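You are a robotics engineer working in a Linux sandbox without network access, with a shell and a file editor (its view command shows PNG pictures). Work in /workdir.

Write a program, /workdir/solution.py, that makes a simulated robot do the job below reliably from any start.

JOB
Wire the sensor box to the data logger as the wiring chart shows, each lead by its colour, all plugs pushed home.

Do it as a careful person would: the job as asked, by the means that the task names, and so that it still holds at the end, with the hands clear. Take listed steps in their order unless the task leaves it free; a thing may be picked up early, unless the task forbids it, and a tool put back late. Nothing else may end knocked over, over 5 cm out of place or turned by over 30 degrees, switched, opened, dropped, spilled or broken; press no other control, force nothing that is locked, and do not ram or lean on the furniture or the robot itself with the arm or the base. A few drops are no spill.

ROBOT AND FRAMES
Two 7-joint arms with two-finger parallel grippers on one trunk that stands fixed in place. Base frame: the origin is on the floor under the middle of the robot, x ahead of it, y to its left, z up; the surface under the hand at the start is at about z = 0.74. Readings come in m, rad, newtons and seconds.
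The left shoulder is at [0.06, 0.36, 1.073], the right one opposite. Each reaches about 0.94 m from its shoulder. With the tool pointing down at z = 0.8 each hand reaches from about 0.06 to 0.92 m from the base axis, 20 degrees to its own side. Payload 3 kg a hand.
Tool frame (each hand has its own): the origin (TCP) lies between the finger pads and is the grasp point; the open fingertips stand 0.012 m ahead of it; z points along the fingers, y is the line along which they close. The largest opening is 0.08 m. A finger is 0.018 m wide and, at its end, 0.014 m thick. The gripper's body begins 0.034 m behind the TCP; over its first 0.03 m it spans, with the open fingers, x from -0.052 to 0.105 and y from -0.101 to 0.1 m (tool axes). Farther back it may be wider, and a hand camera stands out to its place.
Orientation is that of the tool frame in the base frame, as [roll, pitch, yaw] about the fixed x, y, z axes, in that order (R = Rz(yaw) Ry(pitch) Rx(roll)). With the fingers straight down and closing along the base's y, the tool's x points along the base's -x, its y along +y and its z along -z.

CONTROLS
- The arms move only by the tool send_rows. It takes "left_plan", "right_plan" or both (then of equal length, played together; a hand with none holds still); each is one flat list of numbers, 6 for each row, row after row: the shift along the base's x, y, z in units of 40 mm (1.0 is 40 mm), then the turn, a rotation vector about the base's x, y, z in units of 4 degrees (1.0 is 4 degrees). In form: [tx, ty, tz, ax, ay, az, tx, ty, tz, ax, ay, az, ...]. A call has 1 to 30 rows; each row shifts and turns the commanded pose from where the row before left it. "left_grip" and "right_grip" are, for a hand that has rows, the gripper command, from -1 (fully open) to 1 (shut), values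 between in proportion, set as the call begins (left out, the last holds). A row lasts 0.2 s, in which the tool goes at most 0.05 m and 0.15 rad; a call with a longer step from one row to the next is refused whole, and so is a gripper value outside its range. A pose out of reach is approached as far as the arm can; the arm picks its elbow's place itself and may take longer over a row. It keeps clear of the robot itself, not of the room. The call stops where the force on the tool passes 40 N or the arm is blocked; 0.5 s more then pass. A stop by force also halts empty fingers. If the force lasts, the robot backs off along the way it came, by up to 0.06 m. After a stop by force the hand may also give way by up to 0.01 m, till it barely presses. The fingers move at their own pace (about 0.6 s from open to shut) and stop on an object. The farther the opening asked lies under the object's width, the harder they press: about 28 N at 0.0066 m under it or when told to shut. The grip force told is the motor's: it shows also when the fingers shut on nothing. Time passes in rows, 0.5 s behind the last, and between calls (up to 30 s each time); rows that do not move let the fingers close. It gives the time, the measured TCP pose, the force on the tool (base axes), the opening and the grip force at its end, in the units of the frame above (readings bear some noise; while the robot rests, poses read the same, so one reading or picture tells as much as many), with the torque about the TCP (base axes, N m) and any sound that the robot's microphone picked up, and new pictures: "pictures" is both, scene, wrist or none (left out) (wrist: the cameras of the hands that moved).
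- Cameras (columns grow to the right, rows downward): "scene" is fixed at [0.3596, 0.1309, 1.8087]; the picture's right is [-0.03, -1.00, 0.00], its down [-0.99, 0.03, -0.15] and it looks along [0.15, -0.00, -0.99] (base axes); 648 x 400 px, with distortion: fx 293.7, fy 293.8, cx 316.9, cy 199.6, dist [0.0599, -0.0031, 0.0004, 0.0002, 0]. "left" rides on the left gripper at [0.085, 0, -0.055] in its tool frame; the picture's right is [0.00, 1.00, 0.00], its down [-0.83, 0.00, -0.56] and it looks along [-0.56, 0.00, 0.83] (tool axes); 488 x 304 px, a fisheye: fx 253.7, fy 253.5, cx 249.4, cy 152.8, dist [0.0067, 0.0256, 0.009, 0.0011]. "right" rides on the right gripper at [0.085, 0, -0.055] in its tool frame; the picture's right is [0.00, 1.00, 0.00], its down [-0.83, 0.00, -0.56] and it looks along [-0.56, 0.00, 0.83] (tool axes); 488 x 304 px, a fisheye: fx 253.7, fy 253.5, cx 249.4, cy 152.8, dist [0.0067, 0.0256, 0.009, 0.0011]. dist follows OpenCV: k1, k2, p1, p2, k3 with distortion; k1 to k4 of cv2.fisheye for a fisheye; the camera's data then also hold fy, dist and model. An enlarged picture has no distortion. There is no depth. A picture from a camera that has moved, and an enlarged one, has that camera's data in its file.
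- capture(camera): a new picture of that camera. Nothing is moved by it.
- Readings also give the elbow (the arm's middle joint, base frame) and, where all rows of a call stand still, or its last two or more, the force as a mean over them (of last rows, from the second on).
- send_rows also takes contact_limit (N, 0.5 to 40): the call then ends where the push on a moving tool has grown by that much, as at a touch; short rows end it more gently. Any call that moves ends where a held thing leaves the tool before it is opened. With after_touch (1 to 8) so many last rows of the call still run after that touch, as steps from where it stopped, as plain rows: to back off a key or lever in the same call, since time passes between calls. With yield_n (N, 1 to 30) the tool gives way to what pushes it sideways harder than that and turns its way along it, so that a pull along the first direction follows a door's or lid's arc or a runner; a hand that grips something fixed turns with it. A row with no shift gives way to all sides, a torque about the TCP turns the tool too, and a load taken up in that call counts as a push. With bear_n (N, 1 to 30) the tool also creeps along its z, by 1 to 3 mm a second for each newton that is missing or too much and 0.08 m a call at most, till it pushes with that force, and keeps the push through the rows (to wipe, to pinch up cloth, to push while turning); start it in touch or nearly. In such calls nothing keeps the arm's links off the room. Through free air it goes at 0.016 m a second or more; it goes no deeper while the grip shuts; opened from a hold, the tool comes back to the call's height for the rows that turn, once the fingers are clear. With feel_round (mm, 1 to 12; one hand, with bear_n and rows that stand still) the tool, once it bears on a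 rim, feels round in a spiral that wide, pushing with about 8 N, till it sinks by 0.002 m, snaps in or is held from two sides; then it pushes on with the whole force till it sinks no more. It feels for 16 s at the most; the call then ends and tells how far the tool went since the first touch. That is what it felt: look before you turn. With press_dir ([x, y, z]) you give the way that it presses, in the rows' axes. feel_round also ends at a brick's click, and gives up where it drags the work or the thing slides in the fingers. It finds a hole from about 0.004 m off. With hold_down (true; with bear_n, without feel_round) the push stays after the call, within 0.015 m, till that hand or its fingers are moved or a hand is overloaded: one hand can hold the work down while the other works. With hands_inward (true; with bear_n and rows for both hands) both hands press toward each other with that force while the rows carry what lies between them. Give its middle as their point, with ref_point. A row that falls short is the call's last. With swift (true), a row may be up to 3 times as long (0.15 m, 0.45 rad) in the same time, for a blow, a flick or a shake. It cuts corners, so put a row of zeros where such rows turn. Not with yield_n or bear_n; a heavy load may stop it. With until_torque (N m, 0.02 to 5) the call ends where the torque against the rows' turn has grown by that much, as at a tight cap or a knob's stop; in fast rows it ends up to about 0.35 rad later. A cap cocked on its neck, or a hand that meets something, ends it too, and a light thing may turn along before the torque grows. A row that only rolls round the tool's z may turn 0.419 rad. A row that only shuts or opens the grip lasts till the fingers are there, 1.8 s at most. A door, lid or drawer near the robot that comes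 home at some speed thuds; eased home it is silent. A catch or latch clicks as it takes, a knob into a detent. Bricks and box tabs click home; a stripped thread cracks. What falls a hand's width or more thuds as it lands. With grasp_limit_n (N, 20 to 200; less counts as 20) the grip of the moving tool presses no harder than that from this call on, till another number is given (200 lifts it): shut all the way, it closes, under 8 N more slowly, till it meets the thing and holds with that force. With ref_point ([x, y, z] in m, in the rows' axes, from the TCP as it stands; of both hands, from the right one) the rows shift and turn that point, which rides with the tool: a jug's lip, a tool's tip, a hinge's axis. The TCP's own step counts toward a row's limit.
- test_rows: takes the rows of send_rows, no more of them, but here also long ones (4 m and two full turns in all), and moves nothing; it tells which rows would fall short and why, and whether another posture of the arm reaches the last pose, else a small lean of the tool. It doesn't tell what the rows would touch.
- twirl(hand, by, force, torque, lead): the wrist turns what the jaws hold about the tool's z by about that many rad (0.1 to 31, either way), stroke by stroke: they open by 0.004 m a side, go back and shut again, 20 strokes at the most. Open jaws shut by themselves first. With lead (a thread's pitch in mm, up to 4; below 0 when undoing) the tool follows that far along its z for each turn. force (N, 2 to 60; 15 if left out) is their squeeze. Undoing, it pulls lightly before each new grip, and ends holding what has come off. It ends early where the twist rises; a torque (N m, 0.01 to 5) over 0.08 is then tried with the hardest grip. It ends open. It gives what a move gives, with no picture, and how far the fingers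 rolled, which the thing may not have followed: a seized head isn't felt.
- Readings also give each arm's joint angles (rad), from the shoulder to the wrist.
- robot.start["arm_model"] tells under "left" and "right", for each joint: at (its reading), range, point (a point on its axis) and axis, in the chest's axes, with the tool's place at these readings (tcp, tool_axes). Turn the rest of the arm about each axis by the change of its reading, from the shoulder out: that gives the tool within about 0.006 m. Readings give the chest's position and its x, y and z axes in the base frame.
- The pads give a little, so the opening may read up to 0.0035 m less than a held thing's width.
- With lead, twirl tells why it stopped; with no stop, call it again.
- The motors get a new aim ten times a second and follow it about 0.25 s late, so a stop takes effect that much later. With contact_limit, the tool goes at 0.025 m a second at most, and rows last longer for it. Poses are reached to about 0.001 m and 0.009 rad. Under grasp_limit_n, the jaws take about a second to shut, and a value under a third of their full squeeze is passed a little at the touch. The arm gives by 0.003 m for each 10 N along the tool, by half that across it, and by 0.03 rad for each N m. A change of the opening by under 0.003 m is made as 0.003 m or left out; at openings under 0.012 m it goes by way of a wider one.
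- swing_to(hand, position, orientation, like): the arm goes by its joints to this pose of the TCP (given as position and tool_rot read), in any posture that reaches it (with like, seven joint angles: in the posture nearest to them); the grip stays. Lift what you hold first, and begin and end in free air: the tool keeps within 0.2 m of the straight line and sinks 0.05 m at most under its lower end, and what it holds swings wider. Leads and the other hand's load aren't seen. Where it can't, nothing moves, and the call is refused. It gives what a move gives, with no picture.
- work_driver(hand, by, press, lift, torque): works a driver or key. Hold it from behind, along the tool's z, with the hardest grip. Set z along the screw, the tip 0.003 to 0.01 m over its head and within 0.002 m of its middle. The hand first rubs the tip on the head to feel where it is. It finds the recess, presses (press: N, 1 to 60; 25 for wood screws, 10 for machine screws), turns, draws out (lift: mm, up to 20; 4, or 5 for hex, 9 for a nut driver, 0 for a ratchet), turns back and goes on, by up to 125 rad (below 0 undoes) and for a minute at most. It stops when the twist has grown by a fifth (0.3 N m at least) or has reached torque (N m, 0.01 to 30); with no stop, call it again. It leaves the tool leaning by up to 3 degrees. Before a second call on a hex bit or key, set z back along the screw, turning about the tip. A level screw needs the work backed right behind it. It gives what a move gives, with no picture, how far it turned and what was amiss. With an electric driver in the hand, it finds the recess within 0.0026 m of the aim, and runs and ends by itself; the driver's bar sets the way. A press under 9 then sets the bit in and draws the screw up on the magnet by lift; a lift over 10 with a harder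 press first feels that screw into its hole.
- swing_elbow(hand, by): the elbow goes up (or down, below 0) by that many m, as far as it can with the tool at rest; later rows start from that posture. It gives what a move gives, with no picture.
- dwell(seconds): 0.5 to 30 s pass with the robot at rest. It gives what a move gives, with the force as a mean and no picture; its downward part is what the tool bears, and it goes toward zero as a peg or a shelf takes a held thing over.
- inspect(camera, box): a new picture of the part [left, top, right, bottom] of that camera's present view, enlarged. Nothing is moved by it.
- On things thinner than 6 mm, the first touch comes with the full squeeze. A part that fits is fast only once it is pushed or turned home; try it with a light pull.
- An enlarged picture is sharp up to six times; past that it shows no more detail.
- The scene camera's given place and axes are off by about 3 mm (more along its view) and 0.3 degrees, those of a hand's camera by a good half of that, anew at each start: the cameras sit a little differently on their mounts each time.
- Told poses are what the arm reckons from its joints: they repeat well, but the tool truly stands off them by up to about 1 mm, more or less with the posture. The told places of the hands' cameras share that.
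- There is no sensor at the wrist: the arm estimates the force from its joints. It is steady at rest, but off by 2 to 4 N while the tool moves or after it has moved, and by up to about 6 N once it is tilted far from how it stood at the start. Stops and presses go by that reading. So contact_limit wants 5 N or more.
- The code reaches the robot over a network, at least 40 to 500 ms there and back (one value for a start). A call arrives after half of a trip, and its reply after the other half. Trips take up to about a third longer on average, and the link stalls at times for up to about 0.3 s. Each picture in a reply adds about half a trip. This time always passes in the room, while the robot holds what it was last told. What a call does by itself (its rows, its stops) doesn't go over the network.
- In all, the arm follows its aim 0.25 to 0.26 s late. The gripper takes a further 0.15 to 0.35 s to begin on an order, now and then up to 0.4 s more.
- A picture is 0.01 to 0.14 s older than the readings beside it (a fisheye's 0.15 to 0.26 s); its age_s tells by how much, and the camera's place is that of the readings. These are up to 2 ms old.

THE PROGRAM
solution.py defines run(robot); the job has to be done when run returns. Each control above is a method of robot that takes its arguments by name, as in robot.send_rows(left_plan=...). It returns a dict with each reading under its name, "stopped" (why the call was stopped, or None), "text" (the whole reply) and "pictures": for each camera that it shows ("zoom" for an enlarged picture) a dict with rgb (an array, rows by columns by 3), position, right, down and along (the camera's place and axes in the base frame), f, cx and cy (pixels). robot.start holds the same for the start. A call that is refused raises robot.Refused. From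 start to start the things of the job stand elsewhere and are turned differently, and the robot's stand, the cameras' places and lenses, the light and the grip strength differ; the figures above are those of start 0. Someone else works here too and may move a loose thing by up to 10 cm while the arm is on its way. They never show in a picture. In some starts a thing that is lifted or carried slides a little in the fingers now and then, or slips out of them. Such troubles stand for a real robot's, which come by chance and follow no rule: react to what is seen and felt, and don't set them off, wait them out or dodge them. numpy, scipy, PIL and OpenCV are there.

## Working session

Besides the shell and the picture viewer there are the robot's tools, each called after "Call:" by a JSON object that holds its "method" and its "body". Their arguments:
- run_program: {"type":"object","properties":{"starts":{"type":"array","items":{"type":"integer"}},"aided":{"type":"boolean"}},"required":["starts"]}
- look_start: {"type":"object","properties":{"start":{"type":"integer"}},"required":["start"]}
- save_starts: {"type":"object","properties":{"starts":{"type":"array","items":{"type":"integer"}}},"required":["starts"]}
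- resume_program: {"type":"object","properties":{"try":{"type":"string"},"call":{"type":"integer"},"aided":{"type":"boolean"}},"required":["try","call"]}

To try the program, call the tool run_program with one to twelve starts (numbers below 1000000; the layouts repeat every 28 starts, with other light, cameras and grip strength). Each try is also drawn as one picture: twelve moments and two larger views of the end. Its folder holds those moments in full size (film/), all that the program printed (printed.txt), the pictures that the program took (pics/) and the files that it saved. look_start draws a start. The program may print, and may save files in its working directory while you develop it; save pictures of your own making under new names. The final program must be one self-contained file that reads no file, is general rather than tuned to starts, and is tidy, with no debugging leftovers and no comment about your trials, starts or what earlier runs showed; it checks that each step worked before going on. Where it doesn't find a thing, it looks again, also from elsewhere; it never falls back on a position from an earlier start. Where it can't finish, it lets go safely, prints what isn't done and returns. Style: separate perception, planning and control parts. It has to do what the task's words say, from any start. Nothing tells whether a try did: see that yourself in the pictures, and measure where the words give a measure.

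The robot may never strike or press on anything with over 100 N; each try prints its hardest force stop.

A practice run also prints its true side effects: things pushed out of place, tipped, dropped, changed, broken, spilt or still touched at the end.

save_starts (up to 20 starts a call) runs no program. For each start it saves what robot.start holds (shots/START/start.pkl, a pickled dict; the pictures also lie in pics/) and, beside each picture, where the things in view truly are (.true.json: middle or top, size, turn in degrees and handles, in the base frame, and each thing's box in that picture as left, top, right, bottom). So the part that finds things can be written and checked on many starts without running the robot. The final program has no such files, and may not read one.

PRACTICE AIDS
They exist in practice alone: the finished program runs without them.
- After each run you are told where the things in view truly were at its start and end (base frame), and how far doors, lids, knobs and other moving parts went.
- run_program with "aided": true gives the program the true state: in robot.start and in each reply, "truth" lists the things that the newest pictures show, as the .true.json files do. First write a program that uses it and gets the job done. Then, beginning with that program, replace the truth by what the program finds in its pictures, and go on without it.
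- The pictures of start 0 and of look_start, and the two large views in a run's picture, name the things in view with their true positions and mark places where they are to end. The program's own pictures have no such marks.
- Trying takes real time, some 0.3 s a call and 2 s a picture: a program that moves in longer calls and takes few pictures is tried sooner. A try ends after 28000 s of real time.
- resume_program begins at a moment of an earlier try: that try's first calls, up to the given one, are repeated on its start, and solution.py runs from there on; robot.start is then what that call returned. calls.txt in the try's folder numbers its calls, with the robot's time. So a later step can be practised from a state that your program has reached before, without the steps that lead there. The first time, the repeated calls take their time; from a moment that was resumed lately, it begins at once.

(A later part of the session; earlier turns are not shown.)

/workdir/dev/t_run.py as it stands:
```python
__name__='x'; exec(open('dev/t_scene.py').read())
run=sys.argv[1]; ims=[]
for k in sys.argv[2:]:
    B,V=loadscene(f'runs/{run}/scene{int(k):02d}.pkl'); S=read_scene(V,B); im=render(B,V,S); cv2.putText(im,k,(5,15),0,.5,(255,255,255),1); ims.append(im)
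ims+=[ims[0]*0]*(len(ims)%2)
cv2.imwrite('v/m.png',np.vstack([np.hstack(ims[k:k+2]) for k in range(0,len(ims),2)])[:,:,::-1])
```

```bash
cd /workdir && grep -n -B7 -A9 'STEP behind' runs/018_start3/log.txt | cut -c1-330 | head -80
```

```text
108-    191.8 l rows 1  -> [ 0.5257 -0.0455  0.8109] 0.2 -0.0 F [0.7, 0.7, -0.5] w 0.0129 q [ 1.09  0.64 -0.38  1.94  0.38  0.64  0.48]  
109-   held tip [ 0.5 -0.1  0.6] head -0.8 pitch 0.8 0.79
110-    195.9 l rows 8  -> [ 0.6283 -0.0454  0.7913] 0.5 11.3 F [0.5, 0.3, -1.2] w 0.0129 q [ 1.02  0.85 -0.42  1.7   0.36  0.52  0.46]  
111-    198.3 l rows 9 {'contact_limit': 9} -> [ 0.651  -0.0455  0.7913] 0.5 11.3 F [-5.2, 0.8, -0.2] w 0.0129 q [ 0.98  0.89 -0.41  1.61  0.35  0.56  0.45]  
112-    200.6 l rows 22 {'contact_limit': 12} -> [ 0.6573 -0.0456  0.7914] 0.5 11.2 F [1.3, -0.3, -1.6] w 0.0129 q [ 0.97  0.91 -0.41  1.58  0.35  0.57  0.46] stopped in row 9 (left hand): the force on the tool changed by as much as was asked; the commanded pose now lies on the row's line, as far along as the tool got ["stopped 
113-   home False [-8.6  0.1  0.9] 43.6
114-    202.1 l rows 1 {'left_grip': 0.475} -> [ 0.6574 -0.0456  0.7914] 0.5 11.3 F [-0.2, 0.5, -1.1] w 0.0211 q [ 0.97  0.91 -0.41  1.58  0.35  0.57  0.46]  
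115:STEP behind
116-    203.4 l rows 4  -> [ 0.627  -0.0449  0.7905] 0.0 11.8 F [-1.6, -1.5, -1.0] w 0.0211 q [ 1.02  0.84 -0.41  1.71  0.35  0.5   0.46]  
117-    204.6 l rows 1 {'left_grip': 0.775} -> [ 0.6269 -0.0451  0.7906] 0.0 12.3 F [-0.8, -0.1, -0.3] w 0.0082 q [ 1.02  0.84 -0.41  1.72  0.35  0.49  0.47]  
118-    210.2 l rows 25 {'contact_limit': 32} -> [ 0.6459 -0.0458  0.7897] -0.0 11.5 F [-4.2, 0.5, -0.8] w 0.0082 q [ 0.98  0.88 -0.4   1.63  0.34  0.54  0.46] stopped in row 25 (left hand): the force on the tool changed by as much as was asked; the commanded pose now lies on the row's line, as far along as the tool got ['heard:
119-   home True [ 0.7 -0.1 -0.9] 0.3
120-    211.3 l rows 1 {'left_grip': 0.475} -> [ 0.647  -0.0453  0.7905] -0.0 12.0 F [-1.7, 0.0, -2.9] w 0.0211 q [ 0.98  0.88 -0.4   1.64  0.34  0.53  0.46]  
121-    212.9 l rows 5  -> [ 0.648  -0.0447  0.971 ] -0.0 12.5 F [2.0, -0.8, -0.5] w 0.0211 q [ 1.06  0.57 -0.51  1.66  0.2   0.8   0.52]  
122-    215.1 l swing -> [0.5544 0.0911 1.1069] 0.3 -12.7 F [0.8, 1.0, -0.2] w 0.0211 q [0.28 0.15 0.19 1.76 0.07 1.44 0.46]  
123-SCENE 8 b(226,271,87)0.90 b(225,-227,-98)0.84 g(66,-257,-98)0.83 g(26,238,85)0.78 r(212,238,68)0.89 w(201,-220,-122)0.84 w(161,250,89)0.81 y(256,-240,-88)0.93 y(273,258,92)0.92
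124-MOVE r(212,238,68)L g180/-26 [(214, 233, 790, 68), (122, 266, 790, 70), (122, 266, 759, 70)] cost 0.6
--
187-    336.4 l rows 8  -> [ 0.6271 -0.0034  0.7919] 0.5 11.5 F [0.6, 0.8, 0.7] w 0.0129 q [ 1.03  0.8  -0.46  1.81  0.43  0.47  0.36]  
188-    338.3 l rows 9 {'contact_limit': 9} -> [ 0.638  -0.0037  0.7914] 0.5 11.5 F [-0.6, 0.3, -0.4] w 0.0129 q [ 1.01  0.82 -0.45  1.77  0.43  0.48  0.35] stopped in row 7 (left hand): the force on the tool changed by as much as was asked; the commanded pose now lies on the row's line, as far along as the tool got ["stopped in
189-    342.7 l rows 5 {'bear_n': 12, 'press_dir': [0.9999376428365844, 0.011167382791662931, 0.0], 'feel_round': 6} -> [ 0.654  -0.003   0.7918] 0.4 10.9 F [-1.5, 0.5, -0.6] w 0.0129 q [ 0.99  0.86 -0.46  1.7   0.41  0.54  0.36] stopped in row 5 (left hand): it sank and bears again, or is held from two sides; the commanded pose
190-   felt [-11.3  -0.3   0.8]
191-    344.2 l rows 20 {'contact_limit': 12} -> [ 0.654  -0.0029  0.7918] 0.5 10.9 F [-0.8, 0.8, -0.8] w 0.0129 q [ 0.98  0.85 -0.45  1.71  0.42  0.52  0.35] stopped in row 4 (left hand): the force on the tool changed by as much as was asked; the commanded pose now lies on the row's line, as far along as the tool got ["stopped 
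192-   home False [-11.3  -0.    0. ] 44.4
193-    345.6 l rows 1 {'left_grip': 0.475} -> [ 0.654  -0.0029  0.7918] 0.5 11.0 F [-0.4, 0.3, -0.7] w 0.0211 q [ 0.98  0.85 -0.45  1.71  0.42  0.52  0.35]  
194:STEP behind
195-    346.8 l rows 3  -> [ 0.6277 -0.0028  0.7905] 0.1 11.8 F [0.4, 1.6, -2.2] w 0.0211 q [ 1.02  0.8  -0.44  1.82  0.42  0.45  0.35]  
196-    347.9 l rows 1 {'left_grip': 0.775} -> [ 0.6276 -0.003   0.7906] 0.1 11.8 F [0.2, 1.6, -2.2] w 0.0082 q [ 1.02  0.8  -0.44  1.82  0.42  0.45  0.35]  
197-    353.1 l rows 25 {'contact_limit': 32} -> [ 0.646  -0.003   0.7901] 0.0 11.2 F [-3.6, 2.2, -1.4] w 0.0082 q [ 0.98  0.84 -0.44  1.74  0.41  0.5   0.35] stopped in row 23 (left hand): the force on the tool changed by as much as was asked; the commanded pose now lies on the row's line, as far along as the tool got ['heard: 
198-   home True [ 0.8 -0.3 -0.5] 0.4
199-    354.6 l rows 1 {'left_grip': 0.475} -> [ 0.646  -0.003   0.7902] 0.0 11.3 F [-0.2, 1.1, -1.5] w 0.0211 q [ 0.98  0.83 -0.44  1.74  0.41  0.5   0.35]  
200-    356.0 l rows 4  -> [ 0.6466 -0.0023  0.9709] 0.0 12.3 F [-0.6, -0.4, -1.1] w 0.0211 q [ 1.09  0.52 -0.59  1.77  0.23  0.76  0.44]  
201-    358.1 l swing -> [0.5547 0.0903 1.1067] 0.0 -13.1 F [1.0, -0.5, -2.3] w 0.0211 q [0.3  0.15 0.17 1.75 0.08 1.44 0.46]  
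202-SCENE 12 b(221,269,83)0.91 b(225,-227,-98)0.83 g(209,160,112)0.79 r(120,269,72)0.82 w(201,-219,-122)0.83 w(161,250,89)0.80 y(256,-240,-88)0.93 y(273,258,92)0.92
203-MOVE g(209,160,112)R insert [(208, 156, 810, 112), (160, 92, 810, 0), (160, 92, 810, 0)] cost 0.9
--
214-    381.6 r rows 1  -> [0.5257 0.1826 0.8106] 0.3 -0.1 F [1.4, 1.8, 0.5] w 0.0129 q [ 1.13  0.88 -0.34  1.47  0.35  0.85  0.67]  
215-   held tip [ 2.7  0.1 -1.8] head 0.3 pitch -1.5 0.74
216-    385.7 r rows 8  -> [0.6248 0.1828 0.79  ] -0.4 13.4 F [-0.4, -0.2, -0.6] w 0.0129 q [ 1.07  1.1  -0.41  1.21  0.27  0.74  0.72]  
217-    388.1 r rows 9 {'contact_limit': 9} -> [0.647  0.1836 0.7908] -0.3 13.3 F [-5.8, 1.0, 0.8] w 0.0129 q [ 1.02  1.16 -0.4   1.07  0.26  0.8   0.71]  
218-    390.4 r rows 22 {'contact_limit': 12} -> [0.653  0.1836 0.7906] -0.4 13.4 F [-0.6, 0.0, -0.1] w 0.0129 q [ 1.01  1.18 -0.4   1.04  0.26  0.82  0.72] stopped in row 9 (right hand): the force on the tool changed by as much as was asked; the commanded pose now lies on the row's line, as far along as the tool got ["stopped i
219-   home False [-9.5  0.7 -0. ] 43.8
220-    391.8 r rows 1 {'right_grip': 0.475} -> [0.6527 0.1826 0.7908] -0.3 13.5 F [0.9, 0.5, 0.3] w 0.0211 q [ 1.01  1.18 -0.4   1.04  0.26  0.81  0.71]  
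221:STEP behind
222-    393.0 r rows 3  -> [0.6264 0.1821 0.7904] 0.5 11.8 F [0.5, 0.8, 0.1] w 0.0211 q [ 1.04  1.1  -0.38  1.19  0.27  0.76  0.69]  
223-    394.1 r rows 1 {'right_grip': 0.775} -> [0.6265 0.182  0.7904] 0.5 11.8 F [0.1, 1.1, 0.0] w 0.0082 q [ 1.04  1.1  -0.38  1.19  0.27  0.76  0.69]  
224-    398.0 r rows 25 {'contact_limit': 32} -> [0.6355 0.1833 0.7892] 0.4 11.2 F [-4.3, 1.3, 1.0] w 0.0082 q [ 1.02  1.13 -0.37  1.12  0.27  0.8   0.69] stopped in row 16 (right hand): the force on the tool changed by as much as was asked; the commanded pose now lies on the row's line, as far along as the tool got ["stopped in
225-   home False [-9.9  0.2 -1.4] 0.1
226-    399.1 r rows 1 {'right_grip': 0.475} -> [0.6366 0.1821 0.7902] 0.5 11.7 F [-0.9, 2.2, 0.7] w 0.0211 q [ 1.02  1.13 -0.38  1.13  0.26  0.79  0.69]  
227-    400.7 r rows 5  -> [0.637  0.1816 0.9713] 0.5 12.1 F [1.6, 0.4, -0.3] w 0.0211 q [ 1.04  0.86 -0.42  1.14  0.19  1.04  0.69]  
228-    402.5 r swing -> [0.5548 0.0901 1.1067] 0.1 -13.0 F [-0.2, 0.6, -0.7] w 0.0211 q [0.55 0.51 0.2  1.24 0.05 1.56 0.73]  
229-SCENE 13 b(221,269,83)0.94 b(226,-226,-98)0.86 r(120,270,72)0.88 w(202,-218,-122)0.86 w(161,250,89)0.82 y(257,-239,-88)0.98 y(273,259,91)0.95
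230-MOVE r(120,270,72)L insert [(122, 266, 810, 72), (160, 222, 810, 0), (160, 222, 810, 0)] cost 0.0
--
241-    423.8 l rows 1  -> [0.525  0.3125 0.811 ] 0.3 0.1 F [2.5, 1.3, -0.6] w 0.0129 q [-0.42  0.34  0.46  2.48 -0.4   0.38  0.39]  
242-   held tip [0.8 0.5 0.6] head 0.5 pitch 0.8 0.74
243-    427.9 l rows 8  -> [0.6284 0.3126 0.792 ] -0.6 11.3 F [-1.2, 1.0, -1.2] w 0.0129 q [-0.24  0.55  0.26  2.22 -0.58  0.22  0.51]  
244-    430.3 l rows 9 {'contact_limit': 9} -> [0.6515 0.3125 0.7921] -0.5 11.2 F [-3.4, -0.2, 0.8] w 0.0129 q [-0.25  0.59  0.27  2.14 -0.55  0.27  0.48]  
245-    432.3 l rows 22 {'contact_limit': 12} -> [0.6559 0.3125 0.7921] -0.6 11.3 F [0.3, 0.7, -1.0] w 0.0129 q [-0.24  0.6   0.27  2.13 -0.55  0.27  0.48] stopped in row 7 (left hand): the force on the tool changed by as much as was asked; the commanded pose now lies on the row's line, as far along as the tool got ["stopped in 
246-   home False [-9.9  0.1  0.6] 44.3
247-    433.5 l rows 1 {'left_grip': 0.475} -> [0.6559 0.3125 0.7921] -0.6 11.3 F [0.3, 0.2, -0.4] w 0.0211 q [-0.24  0.6   0.27  2.13 -0.55  0.27  0.48]  
248:STEP behind
249-    434.7 l rows 3  -> [0.6271 0.313  0.7907] 0.5 11.9 F [-0.1, 1.6, 0.3] w 0.0211 q [-0.22  0.55  0.23  2.23 -0.58  0.2   0.53]  
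250-    435.7 l rows 1 {'left_grip': 0.775} -> [0.6273 0.3128 0.7906] 0.5 11.9 F [0.2, 1.8, 0.4] w 0.0099 q [-0.22  0.55  0.23  2.23 -0.58  0.2   0.53]  
251-    441.1 l rows 25 {'contact_limit': 32} -> [0.6459 0.3114 0.7893] 0.3 11.0 F [-4.4, 0.4, -1.0] w 0.0099 q [-0.22  0.58  0.25  2.16 -0.55  0.26  0.5 ] stopped in row 24 (left hand): the force on the tool changed by as much as was asked; the commanded pose now lies on the row's line, as far along as the tool got ['heard: sna
252-   home True [ 0.9 -0.9 -1.3] 0.1
253-    442.7 l rows 1 {'left_grip': 0.475} -> [0.6458 0.3113 0.7894] 0.3 11.0 F [-0.5, -0.1, -1.0] w 0.0207 q [-0.22  0.58  0.25  2.16 -0.55  0.26  0.5 ]  
254-    444.6 l rows 5  -> [0.6462 0.3122 0.9716] 0.4 12.0 F [0.2, 0.5, -0.8] w 0.0207 q [-0.42  0.18  0.5   2.2  -0.18  0.58  0.21]  
255-    446.6 l swing -> [0.5543 0.0899 1.1073] 0.2 -12.9 F [1.2, 2.1, -1.1] w 0.0207 q [0.27 0.15 0.21 1.75 0.07 1.44 0.47]  
256-SCENE 14 b(221,268,83)0.91 b(226,-227,-98)0.83 w(201,-219,-123)0.83 w(161,252,95)0.83 w(117,-47,-94)0.51 y(256,-240,-88)0.93 y(273,258,92)0.92
257-MOVE w(161,252,95)L insert [(161, 248, 810, 95), (160, 135, 810, 0), (160, 135, 810, 0)] cost 0.6
--
305-    533.5 l rows 1  -> [ 0.5233 -0.132   0.8104] 0.3 0.0 F [2.2, -1.0, -2.5] w 0.0129 q [ 1.02  0.75 -0.23  1.68  0.24  0.74  0.68]  
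306-   held tip [-1.1 -0.6  1.2] head -0.5 pitch 0.3 0.68
307-    538.6 l rows 8  -> [ 0.629  -0.1322  0.7911] 0.2 11.5 F [-1.0, 0.9, -2.4] w 0.0129 q [ 0.98  0.97 -0.32  1.41  0.19  0.65  0.68]  
308-    540.9 l rows 9 {'contact_limit': 9} -> [ 0.6519 -0.1318  0.7914] 0.2 11.4 F [-3.7, 1.6, -0.4] w 0.0129 q [ 0.94  1.03 -0.31  1.3   0.19  0.7   0.66]  
309-    543.1 l rows 22 {'contact_limit': 12} -> [ 0.6573 -0.1319  0.7915] 0.4 11.2 F [-1.7, 0.9, -1.0] w 0.0129 q [ 0.93  1.04 -0.31  1.27  0.19  0.72  0.66] stopped in row 8 (left hand): the force on the tool changed by as much as was asked; the commanded pose now lies on the row's line, as far along as the tool got ["stopped 
310-   home False [-10.3  -0.    1.2] 43.8
311-    544.7 l rows 1 {'left_grip': 0.475} -> [ 0.6573 -0.1319  0.7915] 0.4 11.2 F [-1.3, 0.6, -0.9] w 0.0211 q [ 0.93  1.04 -0.31  1.27  0.19  0.72  0.66]  
312:STEP behind
```

```bash
cd /workdir && grep -n "contact_limit': 32" runs/018_*/log.txt | awk '{print}' | sed 's/stopped in row \([0-9]*\).*got//' | cut -c1-260 | head -60; echo; grep -n -i '55\.\|55 N' runs/018_start22/log.txt | grep -i ' N' | cut -c1-600 | head
```

```text
runs/018_start10/log.txt:155:    271.7 l rows 25 {'contact_limit': 32} -> [ 0.4958 -0.1523  0.7904] -0.5 11.2 F [-3.8, -0.1, 0.7] w 0.0082 q [ 1.33  0.81 -0.47  1.78  0.34  0.52  0.72]  ['heard: snap', "stopped in row 25 (left hand): the force on the tool chan
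runs/018_start10/log.txt:198:    350.0 r rows 25 {'contact_limit': 32} -> [0.4961 0.0328 0.7907] 0.2 11.4 F [-5.2, -1.2, -0.3] w 0.0082 q [ 1.32  0.65 -0.52  2.14  0.47  0.33  0.48]  ['heard: snap', "stopped in row 25 (right hand): the force on the tool change
runs/018_start10/log.txt:263:    464.3 l rows 25 {'contact_limit': 32} -> [ 0.4963 -0.2822  0.7895] -0.6 11.0 F [-26.6, 3.8, 3.7] w 0.0078 q [ 1.25  1.1  -0.37  1.18  0.22  0.82  0.93]  ['heard: snap']
runs/018_start10/log.txt:291:    512.3 r rows 25 {'contact_limit': 32} -> [0.4961 0.1623 0.7907] 0.2 11.7 F [-4.6, -0.7, -0.4] w 0.0082 q [ 1.24  0.8  -0.37  1.76  0.19  0.51  0.83]  ['heard: snap', "stopped in row 25 (right hand): the force on the tool change
runs/018_start10/log.txt:317:    555.5 r rows 25 {'contact_limit': 32} -> [ 0.4961 -0.0101  0.79  ] 0.3 11.4 F [-2.8, -0.9, -2.4] w 0.0082 q [ 1.21  0.57 -0.45  2.25  0.4   0.24  0.45]  ['heard: snap', "stopped in row 25 (right hand): the force on the tool cha
runs/018_start10/log.txt:344:    602.0 l rows 25 {'contact_limit': 32} -> [ 0.4961 -0.2388  0.791 ] -0.4 11.4 F [-1.9, -0.5, -0.5] w 0.0082 q [ 1.26  0.96 -0.36  1.44  0.2   0.69  0.9 ]  ['heard: snap', "stopped in row 25 (left hand): the force on the tool cha
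runs/018_start10/log.txt:371:    646.9 r rows 25 {'contact_limit': 32} -> [0.4872 0.1183 0.7898] 0.1 11.4 F [1.2, -0.3, 0.7] w 0.0082 q [ 1.48  0.81 -0.62  1.91  0.57  0.49  0.55]  ["stopped in row 19 (right hand): the force on the tool changed by as much as w
runs/018_start10/log.txt:398:    693.4 l rows 25 {'contact_limit': 32} -> [ 0.4958 -0.1101  0.7905] -0.5 11.2 F [-3.0, -0.5, 0.4] w 0.0082 q [ 1.26  0.72 -0.41  1.93  0.26  0.43  0.72]  ['heard: snap', "stopped in row 25 (left hand): the force on the tool chan
runs/018_start10/log.txt:412:    713.7 l rows 25 {'contact_limit': 32} -> [0.4958 0.1184 0.7905] -0.4 11.6 F [-3.5, 1.4, 0.3] w 0.0082 q [ 0.58  0.41 -0.12  2.46 -0.47  0.11  0.94]  ['heard: snap', "stopped in row 25 (left hand): the force on the tool changed 
runs/018_start21/log.txt:94:    210.1 l rows 25 {'contact_limit': 32} -> [0.6373 0.2263 0.7901] -0.0 11.5 F [1.3, -0.5, -1.1] w 0.0079 q [ 0.31  0.56 -0.08  2.17 -0.04  0.21  0.28]  ["stopped in row 16 (left hand): the force on the tool changed by as much as w
runs/018_start21/log.txt:250:    535.8 l rows 25 {'contact_limit': 32} -> [0.6361 0.1826 0.79  ] -0.0 10.9 F [-4.3, -0.7, 0.3] w 0.0079 q [ 0.31  0.58 -0.02  2.12 -0.18  0.26  0.47]  ["stopped in row 16 (left hand): the force on the tool changed by as much as 
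runs/018_start21/log.txt:301:    637.6 l rows 25 {'contact_limit': 32} -> [ 0.635  -0.1328  0.7902] 0.3 11.2 F [-2.8, 2.6, 0.7] w 0.0083 q [ 0.95  0.99 -0.29  1.37  0.16  0.67  0.69]  ["stopped in row 15 (left hand): the force on the tool changed by as much as
runs/018_start21/log.txt:329:    689.9 l rows 25 {'contact_limit': 32} -> [0.6362 0.3121 0.7894] -0.2 10.9 F [-1.3, -1.1, -1.4] w 0.0079 q [-0.21  0.56  0.23  2.19 -0.52  0.24  0.48]  ["stopped in row 16 (left hand): the force on the tool changed by as much as
runs/018_start21/log.txt:355:    738.9 l rows 25 {'contact_limit': 32} -> [ 0.6358 -0.047   0.7903] 0.2 11.1 F [-3.0, 0.8, 0.9] w 0.0083 q [ 0.92  0.84 -0.32  1.67  0.22  0.52  0.54]  ["stopped in row 16 (left hand): the force on the tool changed by as much as
runs/018_start21/log.txt:381:    791.4 l rows 25 {'contact_limit': 32} -> [ 0.6462 -0.0893  0.7907] 0.1 11.3 F [-4.1, 1.2, -0.3] w 0.0079 q [ 0.94  0.93 -0.33  1.49  0.22  0.61  0.59]  ['heard: snap', "stopped in row 24 (left hand): the force on the tool chang
runs/018_start21/log.txt:427:    884.1 l rows 25 {'contact_limit': 32} -> [0.6363 0.0402 0.7887] -0.2 11.3 F [-3.7, -0.8, -0.9] w 0.0079 q [ 0.91  0.75 -0.38  1.88  0.37  0.41  0.31]  ["stopped in row 17 (left hand): the force on the tool changed by as much as
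runs/018_start21/log.txt:453:    935.6 l rows 25 {'contact_limit': 32} -> [0.6461 0.269  0.7878] -0.3 10.6 F [-2.9, -0.2, -0.7] w 0.0079 q [ 0.14  0.57  0.    2.16 -0.14  0.23  0.27]  ['heard: snap', "stopped in row 23 (left hand): the force on the tool change
runs/018_start21/log.txt:467:    960.1 l rows 25 {'contact_limit': 32} -> [0.646  0.312  0.7896] -0.4 11.1 F [-3.9, -0.2, -1.8] w 0.0079 q [ 0.24  0.56 -0.13  2.18  0.19  0.21 -0.06]  ['heard: snap', "stopped in row 24 (left hand): the force on the tool change
runs/018_start21/log.txt:477:    978.3 l rows 25 {'contact_limit': 32} -> [0.6461 0.226  0.7905] -0.3 11.3 F [-4.7, -0.8, -2.2] w 0.0083 q [ 0.34  0.58 -0.11  2.14  0.04  0.23  0.22]  ['heard: snap', "stopped in row 24 (left hand): the force on the tool change
runs/018_start21/log.txt:487:    996.0 l rows 25 {'contact_limit': 32} -> [0.646  0.1825 0.7898] -0.4 11.2 F [-3.0, -0.3, 0.2] w 0.0086 q [ 0.4   0.6  -0.1   2.09 -0.03  0.26  0.34]  ['heard: snap', "stopped in row 24 (left hand): the force on the tool changed
runs/018_start21/log.txt:502:    1024.5 r rows 25 {'contact_limit': 32} -> [0.6368 0.0401 0.7905] 0.1 11.7 F [-1.3, 1.1, -0.1] w 0.0079 q [ 0.78  0.81 -0.18  1.7   0.    0.49  0.67]  ["stopped in row 17 (right hand): the force on the tool changed by as much as
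runs/018_start21/log.txt:512:    1043.6 r rows 25 {'contact_limit': 32} -> [ 0.646  -0.0456  0.7902] 0.2 11.5 F [-3.7, 0.8, 2.8] w 0.0079 q [ 0.66  0.72 -0.17  1.87  0.    0.39  0.55]  ['heard: snap', "stopped in row 24 (right hand): the force on the tool chan
runs/018_start21/log.txt:522:    1061.4 r rows 25 {'contact_limit': 32} -> [ 0.6459 -0.1322  0.7896] 0.3 11.6 F [-4.1, 0.2, 3.1] w 0.0083 q [ 0.48  0.64 -0.11  2.03 -0.06  0.3   0.45]  ['heard: snap', "stopped in row 23 (right hand): the force on the tool chan
runs/018_start21/log.txt:542:    1102.5 r rows 25 {'contact_limit': 32} -> [0.6373 0.0404 0.7901] 0.2 11.7 F [-4.6, 1.6, 1.3] w 0.0083 q [ 0.78  0.81 -0.18  1.69  0.    0.49  0.66]  ["stopped in row 17 (right hand): the force on the tool changed by as much as 
runs/018_start21/log.txt:562:    1144.1 r rows 25 {'contact_limit': 32} -> [0.6458 0.0405 0.7898] 0.3 11.2 F [-3.6, 0.2, -0.5] w 0.0086 q [ 0.77  0.83 -0.17  1.65  0.01  0.52  0.65]  ['heard: snap', "stopped in row 24 (right hand): the force on the tool change
runs/018_start22/log.txt:122:    222.1 r rows 25 {'contact_limit': 32} -> [ 0.6957 -0.1028  0.7891] 0.4 10.8 F [-3.8, -1.7, 2.4] w 0.01 q [ 0.31  0.76  0.08  1.77 -0.29  0.46  0.61]  ['heard: snap', "stopped in row 25 (right hand): the force on the tool change
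runs/018_start22/log.txt:186:    336.2 r rows 25 {'contact_limit': 32} -> [ 0.6957 -0.1447  0.7889] 0.5 11.5 F [-4.0, -2.2, 1.6] w 0.01 q [ 0.38  0.72 -0.05  1.85 -0.11  0.38  0.44]  ['heard: snap', "stopped in row 25 (right hand): the force on the tool change
runs/018_start22/log.txt:241:    423.9 r rows 25 {'contact_limit': 32} -> [0.6955 0.0844 0.7907] 0.0 11.0 F [-1.4, -0.8, 2.4] w 0.0087 q [ 0.74  1.02 -0.16  1.26  0.03  0.71  0.65]  ['heard: snap', "stopped in row 25 (right hand): the force on the tool changed
runs/018_start22/log.txt:268:    467.6 l rows 25 {'contact_limit': 32} -> [0.6872 0.1257 0.7896] -0.6 11.9 F [-0.4, -1.8, -0.3] w 0.0081 q [ 0.32  0.72  0.03  1.86 -0.25  0.38  0.56]  ["stopped in row 16 (left hand): the force on the tool changed by as much as
runs/018_start22/log.txt:295:    515.2 r rows 25 {'contact_limit': 32} -> [ 0.6958 -0.2306  0.7885] -0.2 10.5 F [-3.2, 0.0, 3.7] w 0.01 q [ 0.17  0.68  0.03  1.94 -0.17  0.35  0.35]  ['heard: snap', "stopped in row 25 (right hand): the force on the tool change
runs/018_start22/log.txt:321:    556.6 r rows 25 {'contact_limit': 32} -> [0.6865 0.0406 0.7901] -0.4 11.4 F [1.9, -1.1, 2.8] w 0.0081 q [ 0.86  0.95 -0.34  1.47  0.26  0.61  0.48]  ["stopped in row 17 (right hand): the force on the tool changed by as much as 
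runs/018_start22/log.txt:368:    635.2 l rows 25 {'contact_limit': 32} -> [ 0.6871 -0.0608  0.7898] -0.0 11.7 F [0.2, -1.9, -0.8] w 0.008 q [ 0.9   0.99 -0.37  1.4   0.28  0.64  0.49]  ["stopped in row 18 (left hand): the force on the tool changed by as much a
runs/018_start22/log.txt:394:    678.7 l rows 25 {'contact_limit': 32} -> [0.6959 0.1692 0.79  ] -0.3 11.4 F [-2.6, -3.1, 0.7] w 0.0082 q [ 0.17  0.71  0.12  1.88 -0.34  0.38  0.55]  ['heard: snap', "stopped in row 25 (left hand): the force on the tool changed
runs/018_start22/log.txt:408:    697.7 l rows 25 {'contact_limit': 32} -> [0.6897 0.1256 0.7912] -0.3 11.4 F [-0.2, -2.2, -0.7] w 0.0083 q [ 0.48  0.72 -0.12  1.85  0.01  0.39  0.39]  ["stopped in row 18 (left hand): the force on the tool changed by as much as
runs/018_start22/log.txt:418:    713.0 l rows 25 {'contact_limit': 32} -> [0.696  0.0399 0.7899] -0.3 11.1 F [-4.1, -1.6, 1.2] w 0.0086 q [ 0.61  0.83 -0.15  1.65  0.03  0.5   0.49]  ['heard: snap', "stopped in row 25 (left hand): the force on the tool changed
runs/018_start22/log.txt:433:    739.6 r rows 25 {'contact_limit': 32} -> [ 0.6957 -0.0594  0.7901] 0.0 11.2 F [-3.0, -1.7, 3.3] w 0.008 q [ 0.61  0.8  -0.17  1.7   0.06  0.47  0.45]  ['heard: snap', "stopped in row 25 (right hand): the force on the tool chang
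runs/018_start22/log.txt:448:    763.8 l rows 25 {'contact_limit': 32} -> [0.6959 0.126  0.7901] -0.3 11.2 F [-4.2, -1.2, 0.5] w 0.0091 q [ 0.48  0.74 -0.12  1.82  0.01  0.41  0.38]  ['heard: snap', "stopped in row 25 (left hand): the force on the tool changed
runs/018_start3/log.txt:118:    210.2 l rows 25 {'contact_limit': 32} -> [ 0.6459 -0.0458  0.7897] -0.0 11.5 F [-4.2, 0.5, -0.8] w 0.0082 q [ 0.98  0.88 -0.4   1.63  0.34  0.54  0.46]  ['heard: snap', "stopped in row 25 (left hand): the force on the tool chang
runs/018_start3/log.txt:197:    353.1 l rows 25 {'contact_limit': 32} -> [ 0.646  -0.003   0.7901] 0.0 11.2 F [-3.6, 2.2, -1.4] w 0.0082 q [ 0.98  0.84 -0.44  1.74  0.41  0.5   0.35]  ['heard: snap', "stopped in row 23 (left hand): the force on the tool change
runs/018_start3/log.txt:224:    398.0 r rows 25 {'contact_limit': 32} -> [0.6355 0.1833 0.7892] 0.4 11.2 F [-4.3, 1.3, 1.0] w 0.0082 q [ 1.02  1.13 -0.37  1.12  0.27  0.8   0.69]  ["stopped in row 16 (right hand): the force on the tool changed by as much as wa
runs/018_start3/log.txt:251:    441.1 l rows 25 {'contact_limit': 32} -> [0.6459 0.3114 0.7893] 0.3 11.0 F [-4.4, 0.4, -1.0] w 0.0099 q [-0.22  0.58  0.25  2.16 -0.55  0.26  0.5 ]  ['heard: snap', "stopped in row 24 (left hand): the force on the tool changed b
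runs/018_start3/log.txt:315:    552.8 l rows 25 {'contact_limit': 32} -> [ 0.6459 -0.1323  0.7902] 0.0 11.5 F [-2.3, 2.6, -1.9] w 0.0082 q [ 0.95  1.01 -0.3   1.32  0.18  0.69  0.67]  ['heard: snap', "stopped in row 25 (left hand): the force on the tool change
runs/018_start3/log.txt:341:    593.1 l rows 25 {'contact_limit': 32} -> [0.6369 0.1397 0.7902] 0.4 11.8 F [0.4, 1.7, -1.3] w 0.0082 q [ 0.4   0.61 -0.04  2.07 -0.2   0.27  0.56]  ["stopped in row 17 (left hand): the force on the tool changed by as much as was
runs/018_start3/log.txt:384:    661.6 r rows 25 {'contact_limit': 32} -> [ 0.6359 -0.0885  0.789 ] 0.2 11.4 F [-2.7, 1.4, 1.5] w 0.0082 q [ 0.36  0.65  0.07  1.98 -0.37  0.35  0.74]  ["stopped in row 17 (right hand): the force on the tool changed by as much as
runs/018_start3/log.txt:411:    706.5 l rows 25 {'contact_limit': 32} -> [0.6364 0.0401 0.7888] -0.1 11.5 F [-4.4, 0.5, 0.1] w 0.0082 q [ 0.92  0.76 -0.39  1.88  0.37  0.41  0.32]  ["stopped in row 17 (left hand): the force on the tool changed by as much as wa
runs/018_start3/log.txt:437:    749.0 l rows 25 {'contact_limit': 32} -> [0.6461 0.2695 0.789 ] 0.3 11.4 F [-2.2, -0.5, -0.2] w 0.0082 q [ 0.17  0.56 -0.02  2.17 -0.11  0.21  0.26]  ['heard: snap', "stopped in row 25 (left hand): the force on the tool changed 
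runs/018_start3/log.txt:451:    769.9 l rows 25 {'contact_limit': 32} -> [0.6458 0.1834 0.7899] 0.1 11.1 F [-4.4, 0.7, 0.0] w 0.0082 q [ 0.39  0.6  -0.09  2.09 -0.05  0.27  0.37]  ['heard: snap', "stopped in row 24 (left hand): the force on the tool changed by
runs/018_start3/log.txt:461:    784.5 l rows 25 {'contact_limit': 32} -> [0.6397 0.1397 0.7899] 0.1 11.4 F [-3.7, 2.4, -0.1] w 0.0085 q [ 0.48  0.62 -0.11  2.06 -0.06  0.28  0.45]  ["stopped in row 18 (left hand): the force on the tool changed by as much as wa
runs/018_start3/log.txt:476:    808.3 r rows 25 {'contact_limit': 32} -> [0.646  0.0407 0.7905] -0.1 11.4 F [-1.3, 1.1, 0.9] w 0.0082 q [ 0.77  0.83 -0.18  1.66  0.01  0.51  0.65]  ['heard: snap', "stopped in row 25 (right hand): the force on the tool changed 
runs/018_start3/log.txt:486:    822.0 r rows 25 {'contact_limit': 32} -> [ 0.6372 -0.0886  0.7896] 0.1 11.5 F [1.9, 1.1, -0.3] w 0.0082 q [ 0.59  0.66 -0.14  1.99 -0.04  0.33  0.52]  ["stopped in row 18 (right hand): the force on the tool changed by as much as
runs/018_start3/log.txt:501:    846.0 l rows 25 {'contact_limit': 32} -> [0.6417 0.1394 0.7896] 0.4 11.4 F [-3.4, 1.3, -1.8] w 0.0088 q [ 0.49  0.62 -0.12  2.05 -0.05  0.29  0.45]  ["stopped in row 20 (left hand): the force on the tool changed by as much as wa
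runs/018_start3/log.txt:516:    868.7 r rows 25 {'contact_limit': 32} -> [ 0.6406 -0.088   0.7905] -0.0 11.4 F [1.6, -0.7, 0.0] w 0.0085 q [ 0.57  0.66 -0.13  1.97 -0.04  0.33  0.52]  ["stopped in row 20 (right hand): the force on the tool changed by as much a
runs/018_start3/log.txt:531:    891.6 l rows 25 {'contact_limit': 32} -> [0.646  0.1395 0.7895] 0.0 11.2 F [-4.7, 0.7, -1.6] w 0.0099 q [ 0.48  0.63 -0.12  2.04 -0.04  0.3   0.43]  ['heard: snap', "stopped in row 24 (left hand): the force on the tool changed b
runs/018_start3/log.txt:546:    915.9 r rows 25 {'contact_limit': 32} -> [ 0.6462 -0.0882  0.7896] 0.0 10.5 F [-4.0, -0.3, 1.6] w 0.0092 q [ 0.56  0.67 -0.12  1.94 -0.04  0.37  0.51]  ['heard: snap', "stopped in row 25 (right hand): the force on the tool chang

202:    360.4 l rows 7  -> [0.6097 0.1462 0.8099] 6.9 6.5 F [2.1, -1.7, -1.0] w 0.0132 q [ 0.48  0.52 -0.1   2.13 -0.05  0.4   0.56] stopped in row 7 (left hand): the force on the tool passed its limit at 55 N (the readings are from after the stop); the commanded pose is now the measured one ['stopped in row 7 (left hand): the force on the tool passed its limit at 55 N (the readings are from after the stop); the commanded pose is n']
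207:TROUBLE stopped in row 7 (left hand): the force on the tool passed its limit at 55 N (the readings are from after the stop); the commanded pose is now the measured one
```

```bash
cd /workdir && grep -n -B22 -A12 'TROUBLE stopped' runs/018_start22/log.txt | cut -c1-420
```

```text
185-    330.4 r rows 1 {'right_grip': 0.775} -> [ 0.6752 -0.1458  0.7919] 0.3 12.6 F [-0.2, -2.0, 2.6] w 0.0099 q [ 0.39  0.67 -0.06  1.95 -0.12  0.31  0.45]  
186-    336.2 r rows 25 {'contact_limit': 32} -> [ 0.6957 -0.1447  0.7889] 0.5 11.5 F [-4.0, -2.2, 1.6] w 0.01 q [ 0.38  0.72 -0.05  1.85 -0.11  0.38  0.44] stopped in row 25 (right hand): the force on the tool changed by as much as was asked; the commanded pose now lies on the row's line, as far along as the tool got ['heard: snap', "stopped in row 25 (right hand): the force on the tool changed by as much as was ask
187-   home True [ 1.9  1.1 -1.7] 0.0
188-    337.4 r rows 1 {'right_grip': 0.475} -> [ 0.6965 -0.1445  0.7888] 0.5 11.6 F [-0.8, -1.3, 1.7] w 0.021 q [ 0.38  0.72 -0.05  1.85 -0.11  0.38  0.44]  
189-    339.0 r rows 5  -> [ 0.6969 -0.1451  0.9704] 0.3 11.9 F [0.9, -0.9, 1.5] w 0.021 q [ 0.36  0.39 -0.03  1.87 -0.09  0.69  0.39]  
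190-    341.0 r swing -> [ 0.6038 -0.0091  1.1069] 0.2 -13.1 F [0.8, 0.3, 1.5] w 0.021 q [0.39 0.44 0.19 1.35 0.04 1.56 0.56]  
191-SCENE 10 b(193,-277,-88)0.94 b(189,220,86)0.92 g(107,177,8)0.64 w(127,-249,-87)0.95 w(133,250,83)0.85 y(253,-221,-91)0.96 y(239,274,83)0.94
192-MOVE g(107,177,8)L insert [(112, 176, 810, 8), (160, 93, 810, 0), (160, 93, 810, 0)] cost 0.0
193-    346.3 r swing -> [ 0.3803 -0.5198  1.12  ] -19.9 -14.9 F [2.0, 1.3, 2.3] w 0.021 q [-0.54 -0.45  0.08  2.36  0.    1.49 -0.13]  
194-    348.9 l swing -> [0.6221 0.167  0.9699] 8.5 12.0 F [1.2, -1.7, -2.1] w 0.021 q [ 0.52  0.19 -0.18  2.17 -0.11  0.61  0.58]  
195-   test every row is in reach
196-    350.3 l rows 4 {'left_grip': 0.475} -> [0.6224 0.1667 0.8234] 8.5 12.0 F [1.3, -2.2, -1.4] w 0.021 q [ 0.5   0.49 -0.16  2.18 -0.09  0.3   0.6 ]  
197-   again [ 0.0009 -0.0014  0.    ] -2.4 0.74
198-    352.4 l rows 1  -> [0.6226 0.1656 0.8234] 6.2 12.0 F [0.9, -2.4, -1.3] w 0.021 q [ 0.48  0.49 -0.14  2.18 -0.09  0.29  0.56]  
199-    355.0 l rows 10 {'contact_limit': 10} -> [0.6228 0.1658 0.7762] 6.2 11.9 F [0.1, -3.0, 1.1] w 0.021 q [ 0.48  0.61 -0.13  2.14 -0.09  0.21  0.56]  
200-    357.6 l rows 10 {'contact_limit': 5} -> [0.6229 0.1666 0.7591] 6.3 12.0 F [2.2, -2.0, 3.3] w 0.0213 q [ 0.47  0.65 -0.13  2.13 -0.09  0.18  0.57]  
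201-    358.6 l rows 1 {'left_grip': 1.0} -> [0.6233 0.1659 0.7586] 6.0 12.2 F [2.9, -2.0, 1.9] w 0.0135 q [ 0.47  0.65 -0.13  2.13 -0.09  0.17  0.56]  
202-    360.4 l rows 7  -> [0.6097 0.1462 0.8099] 6.9 6.5 F [2.1, -1.7, -1.0] w 0.0132 q [ 0.48  0.52 -0.1   2.13 -0.05  0.4   0.56] stopped in row 7 (left hand): the force on the tool passed its limit at 55 N (the readings are from after the stop); the commanded pose is now the measured one ['stopped in row 7 (left hand): the force on the tool passed its limit at 55 N (the readings are from after the stop); the comm
203-    362.4 l rows 7  -> [0.6233 0.1648 0.8084] 6.0 12.3 F [0.4, -3.3, 0.1] w 0.013 q [ 0.48  0.53 -0.14  2.17 -0.12  0.26  0.58]  
204-    364.6 l rows 8 {'contact_limit': 10} -> [0.6238 0.1656 0.7703] 6.0 12.3 F [0.6, -3.3, 2.1] w 0.013 q [ 0.48  0.63 -0.14  2.14 -0.11  0.19  0.58]  
205-    366.3 l rows 7 {'contact_limit': 5} -> [0.6237 0.166  0.7675] 6.1 12.7 F [1.2, -1.5, 2.2] w 0.013 q [ 0.48  0.63 -0.14  2.14 -0.11  0.18  0.59] stopped in row 5 (left hand): the force on the tool changed by as much as was asked; the commanded pose now lies on the row's line, as far along as the tool got ["stopped in row 5 (left hand): the force on the tool changed by as much as was asked; the commanded pose n
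206-    367.5 l rows 1 {'left_grip': 0.475} -> [0.6232 0.165  0.7664] 5.6 12.6 F [-0.7, -1.5, -1.7] w 0.021 q [ 0.48  0.64 -0.14  2.14 -0.12  0.18  0.58]  
207:TROUBLE stopped in row 7 (left hand): the force on the tool passed its limit at 55 N (the readings are from after the stop); the commanded pose is now the measured one
208-    369.1 l rows 5  -> [0.6233 0.1645 0.9692] 5.2 12.2 F [1.5, -2.6, -0.9] w 0.021 q [ 0.46  0.19 -0.12  2.17 -0.11  0.59  0.52]  
209-    371.5 l swing -> [ 0.6039 -0.0094  1.1076] 0.1 -12.9 F [0.5, -0.7, -0.5] w 0.021 q [0.42 0.48 0.19 1.29 0.04 1.57 0.59]  
210-SCENE 11 b(194,-276,-88)0.95 b(190,221,86)0.93 g(108,182,12)0.84 w(128,-249,-88)0.95 w(133,251,83)0.85 y(254,-221,-92)0.97 y(239,275,83)0.94
211-MOVE g(108,182,12)L insert [(113, 181, 810, 12), (160, 93, 810, 0), (160, 93, 810, 0)] cost 0.5
212-    376.6 l swing -> [0.6212 0.1719 0.97  ] 11.5 11.8 F [0.1, -3.4, -0.2] w 0.021 q [ 0.5   0.18 -0.16  2.17 -0.13  0.62  0.64]  
213-   test every row is in reach
214-    378.1 l rows 4 {'left_grip': 0.475} -> [0.621  0.171  0.8231] 11.5 11.9 F [0.8, -2.0, -0.5] w 0.021 q [ 0.48  0.49 -0.15  2.18 -0.13  0.3   0.67]  
215-   again [ 0.0086 -0.0021  0.    ] -4.4 0.67
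216-TROUBLE the plug is no longer there
217-    380.8 l rows 4  -> [0.6205 0.1714 0.9697] 11.5 11.8 F [2.2, -3.3, -1.1] w 0.021 q [ 0.49  0.18 -0.15  2.17 -0.13  0.62  0.65]  
218-    383.0 l swing -> [ 0.6032 -0.0107  1.1071] -0.0 -13.0 F [-0.1, -2.0, -0.7] w 0.021 q [0.43 0.48 0.18 1.28 0.04 1.57 0.6 ]  
219-SCENE 12 b(194,-276,-88)0.95 b(190,221,85)0.92 g(109,182,12)0.89 w(128,-249,-87)0.96 w(133,250,83)0.85 y(254,-221,-92)0.97 y(239,274,83)0.94
```

```bash
cd /workdir && ls runs/018_start22 | head -80; ls runs/018_start22/film; python3 dev/t_run.py 018_start22 10 11 12 13; grep -n -m3 '^ *[0-9]* .*360\.' runs/018_start22/calls.txt | cut -c1-200; head -5 runs/018_start22/calls.txt | cut -c1-200
```

```text
calls.txt
check01.pkl
check02.pkl
check03.pkl
check04.pkl
check05.pkl
check06.pkl
dbg_001_chart.png
dbg_002_held.png
dbg_003_held.png
dbg_004_held.png
dbg_005_held.png
dbg_006_held.png
dbg_007_held.png
dbg_008_held.png
dbg_009_held.png
dbg_010_held.png
dbg_011_held.png
film
film.png
log.txt
pics
printed.txt
scene01.pkl
scene02.pkl
scene03.pkl
scene04.pkl
scene05.pkl
scene06.pkl
scene07.pkl
scene08.pkl
scene09.pkl
scene10.pkl
scene11.pkl
scene12.pkl
scene13.pkl
scene14.pkl
scene15.pkl
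scene16.pkl
scene17.pkl
scene18.pkl
solution.py
00_0s.png
01_38s.png
02_64s.png
03_105s.png
04_136s.png
05_190s.png
06_238s.png
07_336s.png
08_424s.png
09_580s.png
10_680s.png
11_795s.png
220:220 360.4 s send_rows
1 2.3 s swing_to
2 4.0 s swing_to
3 5.1 s dwell
4 5.2 s capture
5 7.2 s swing_to
```

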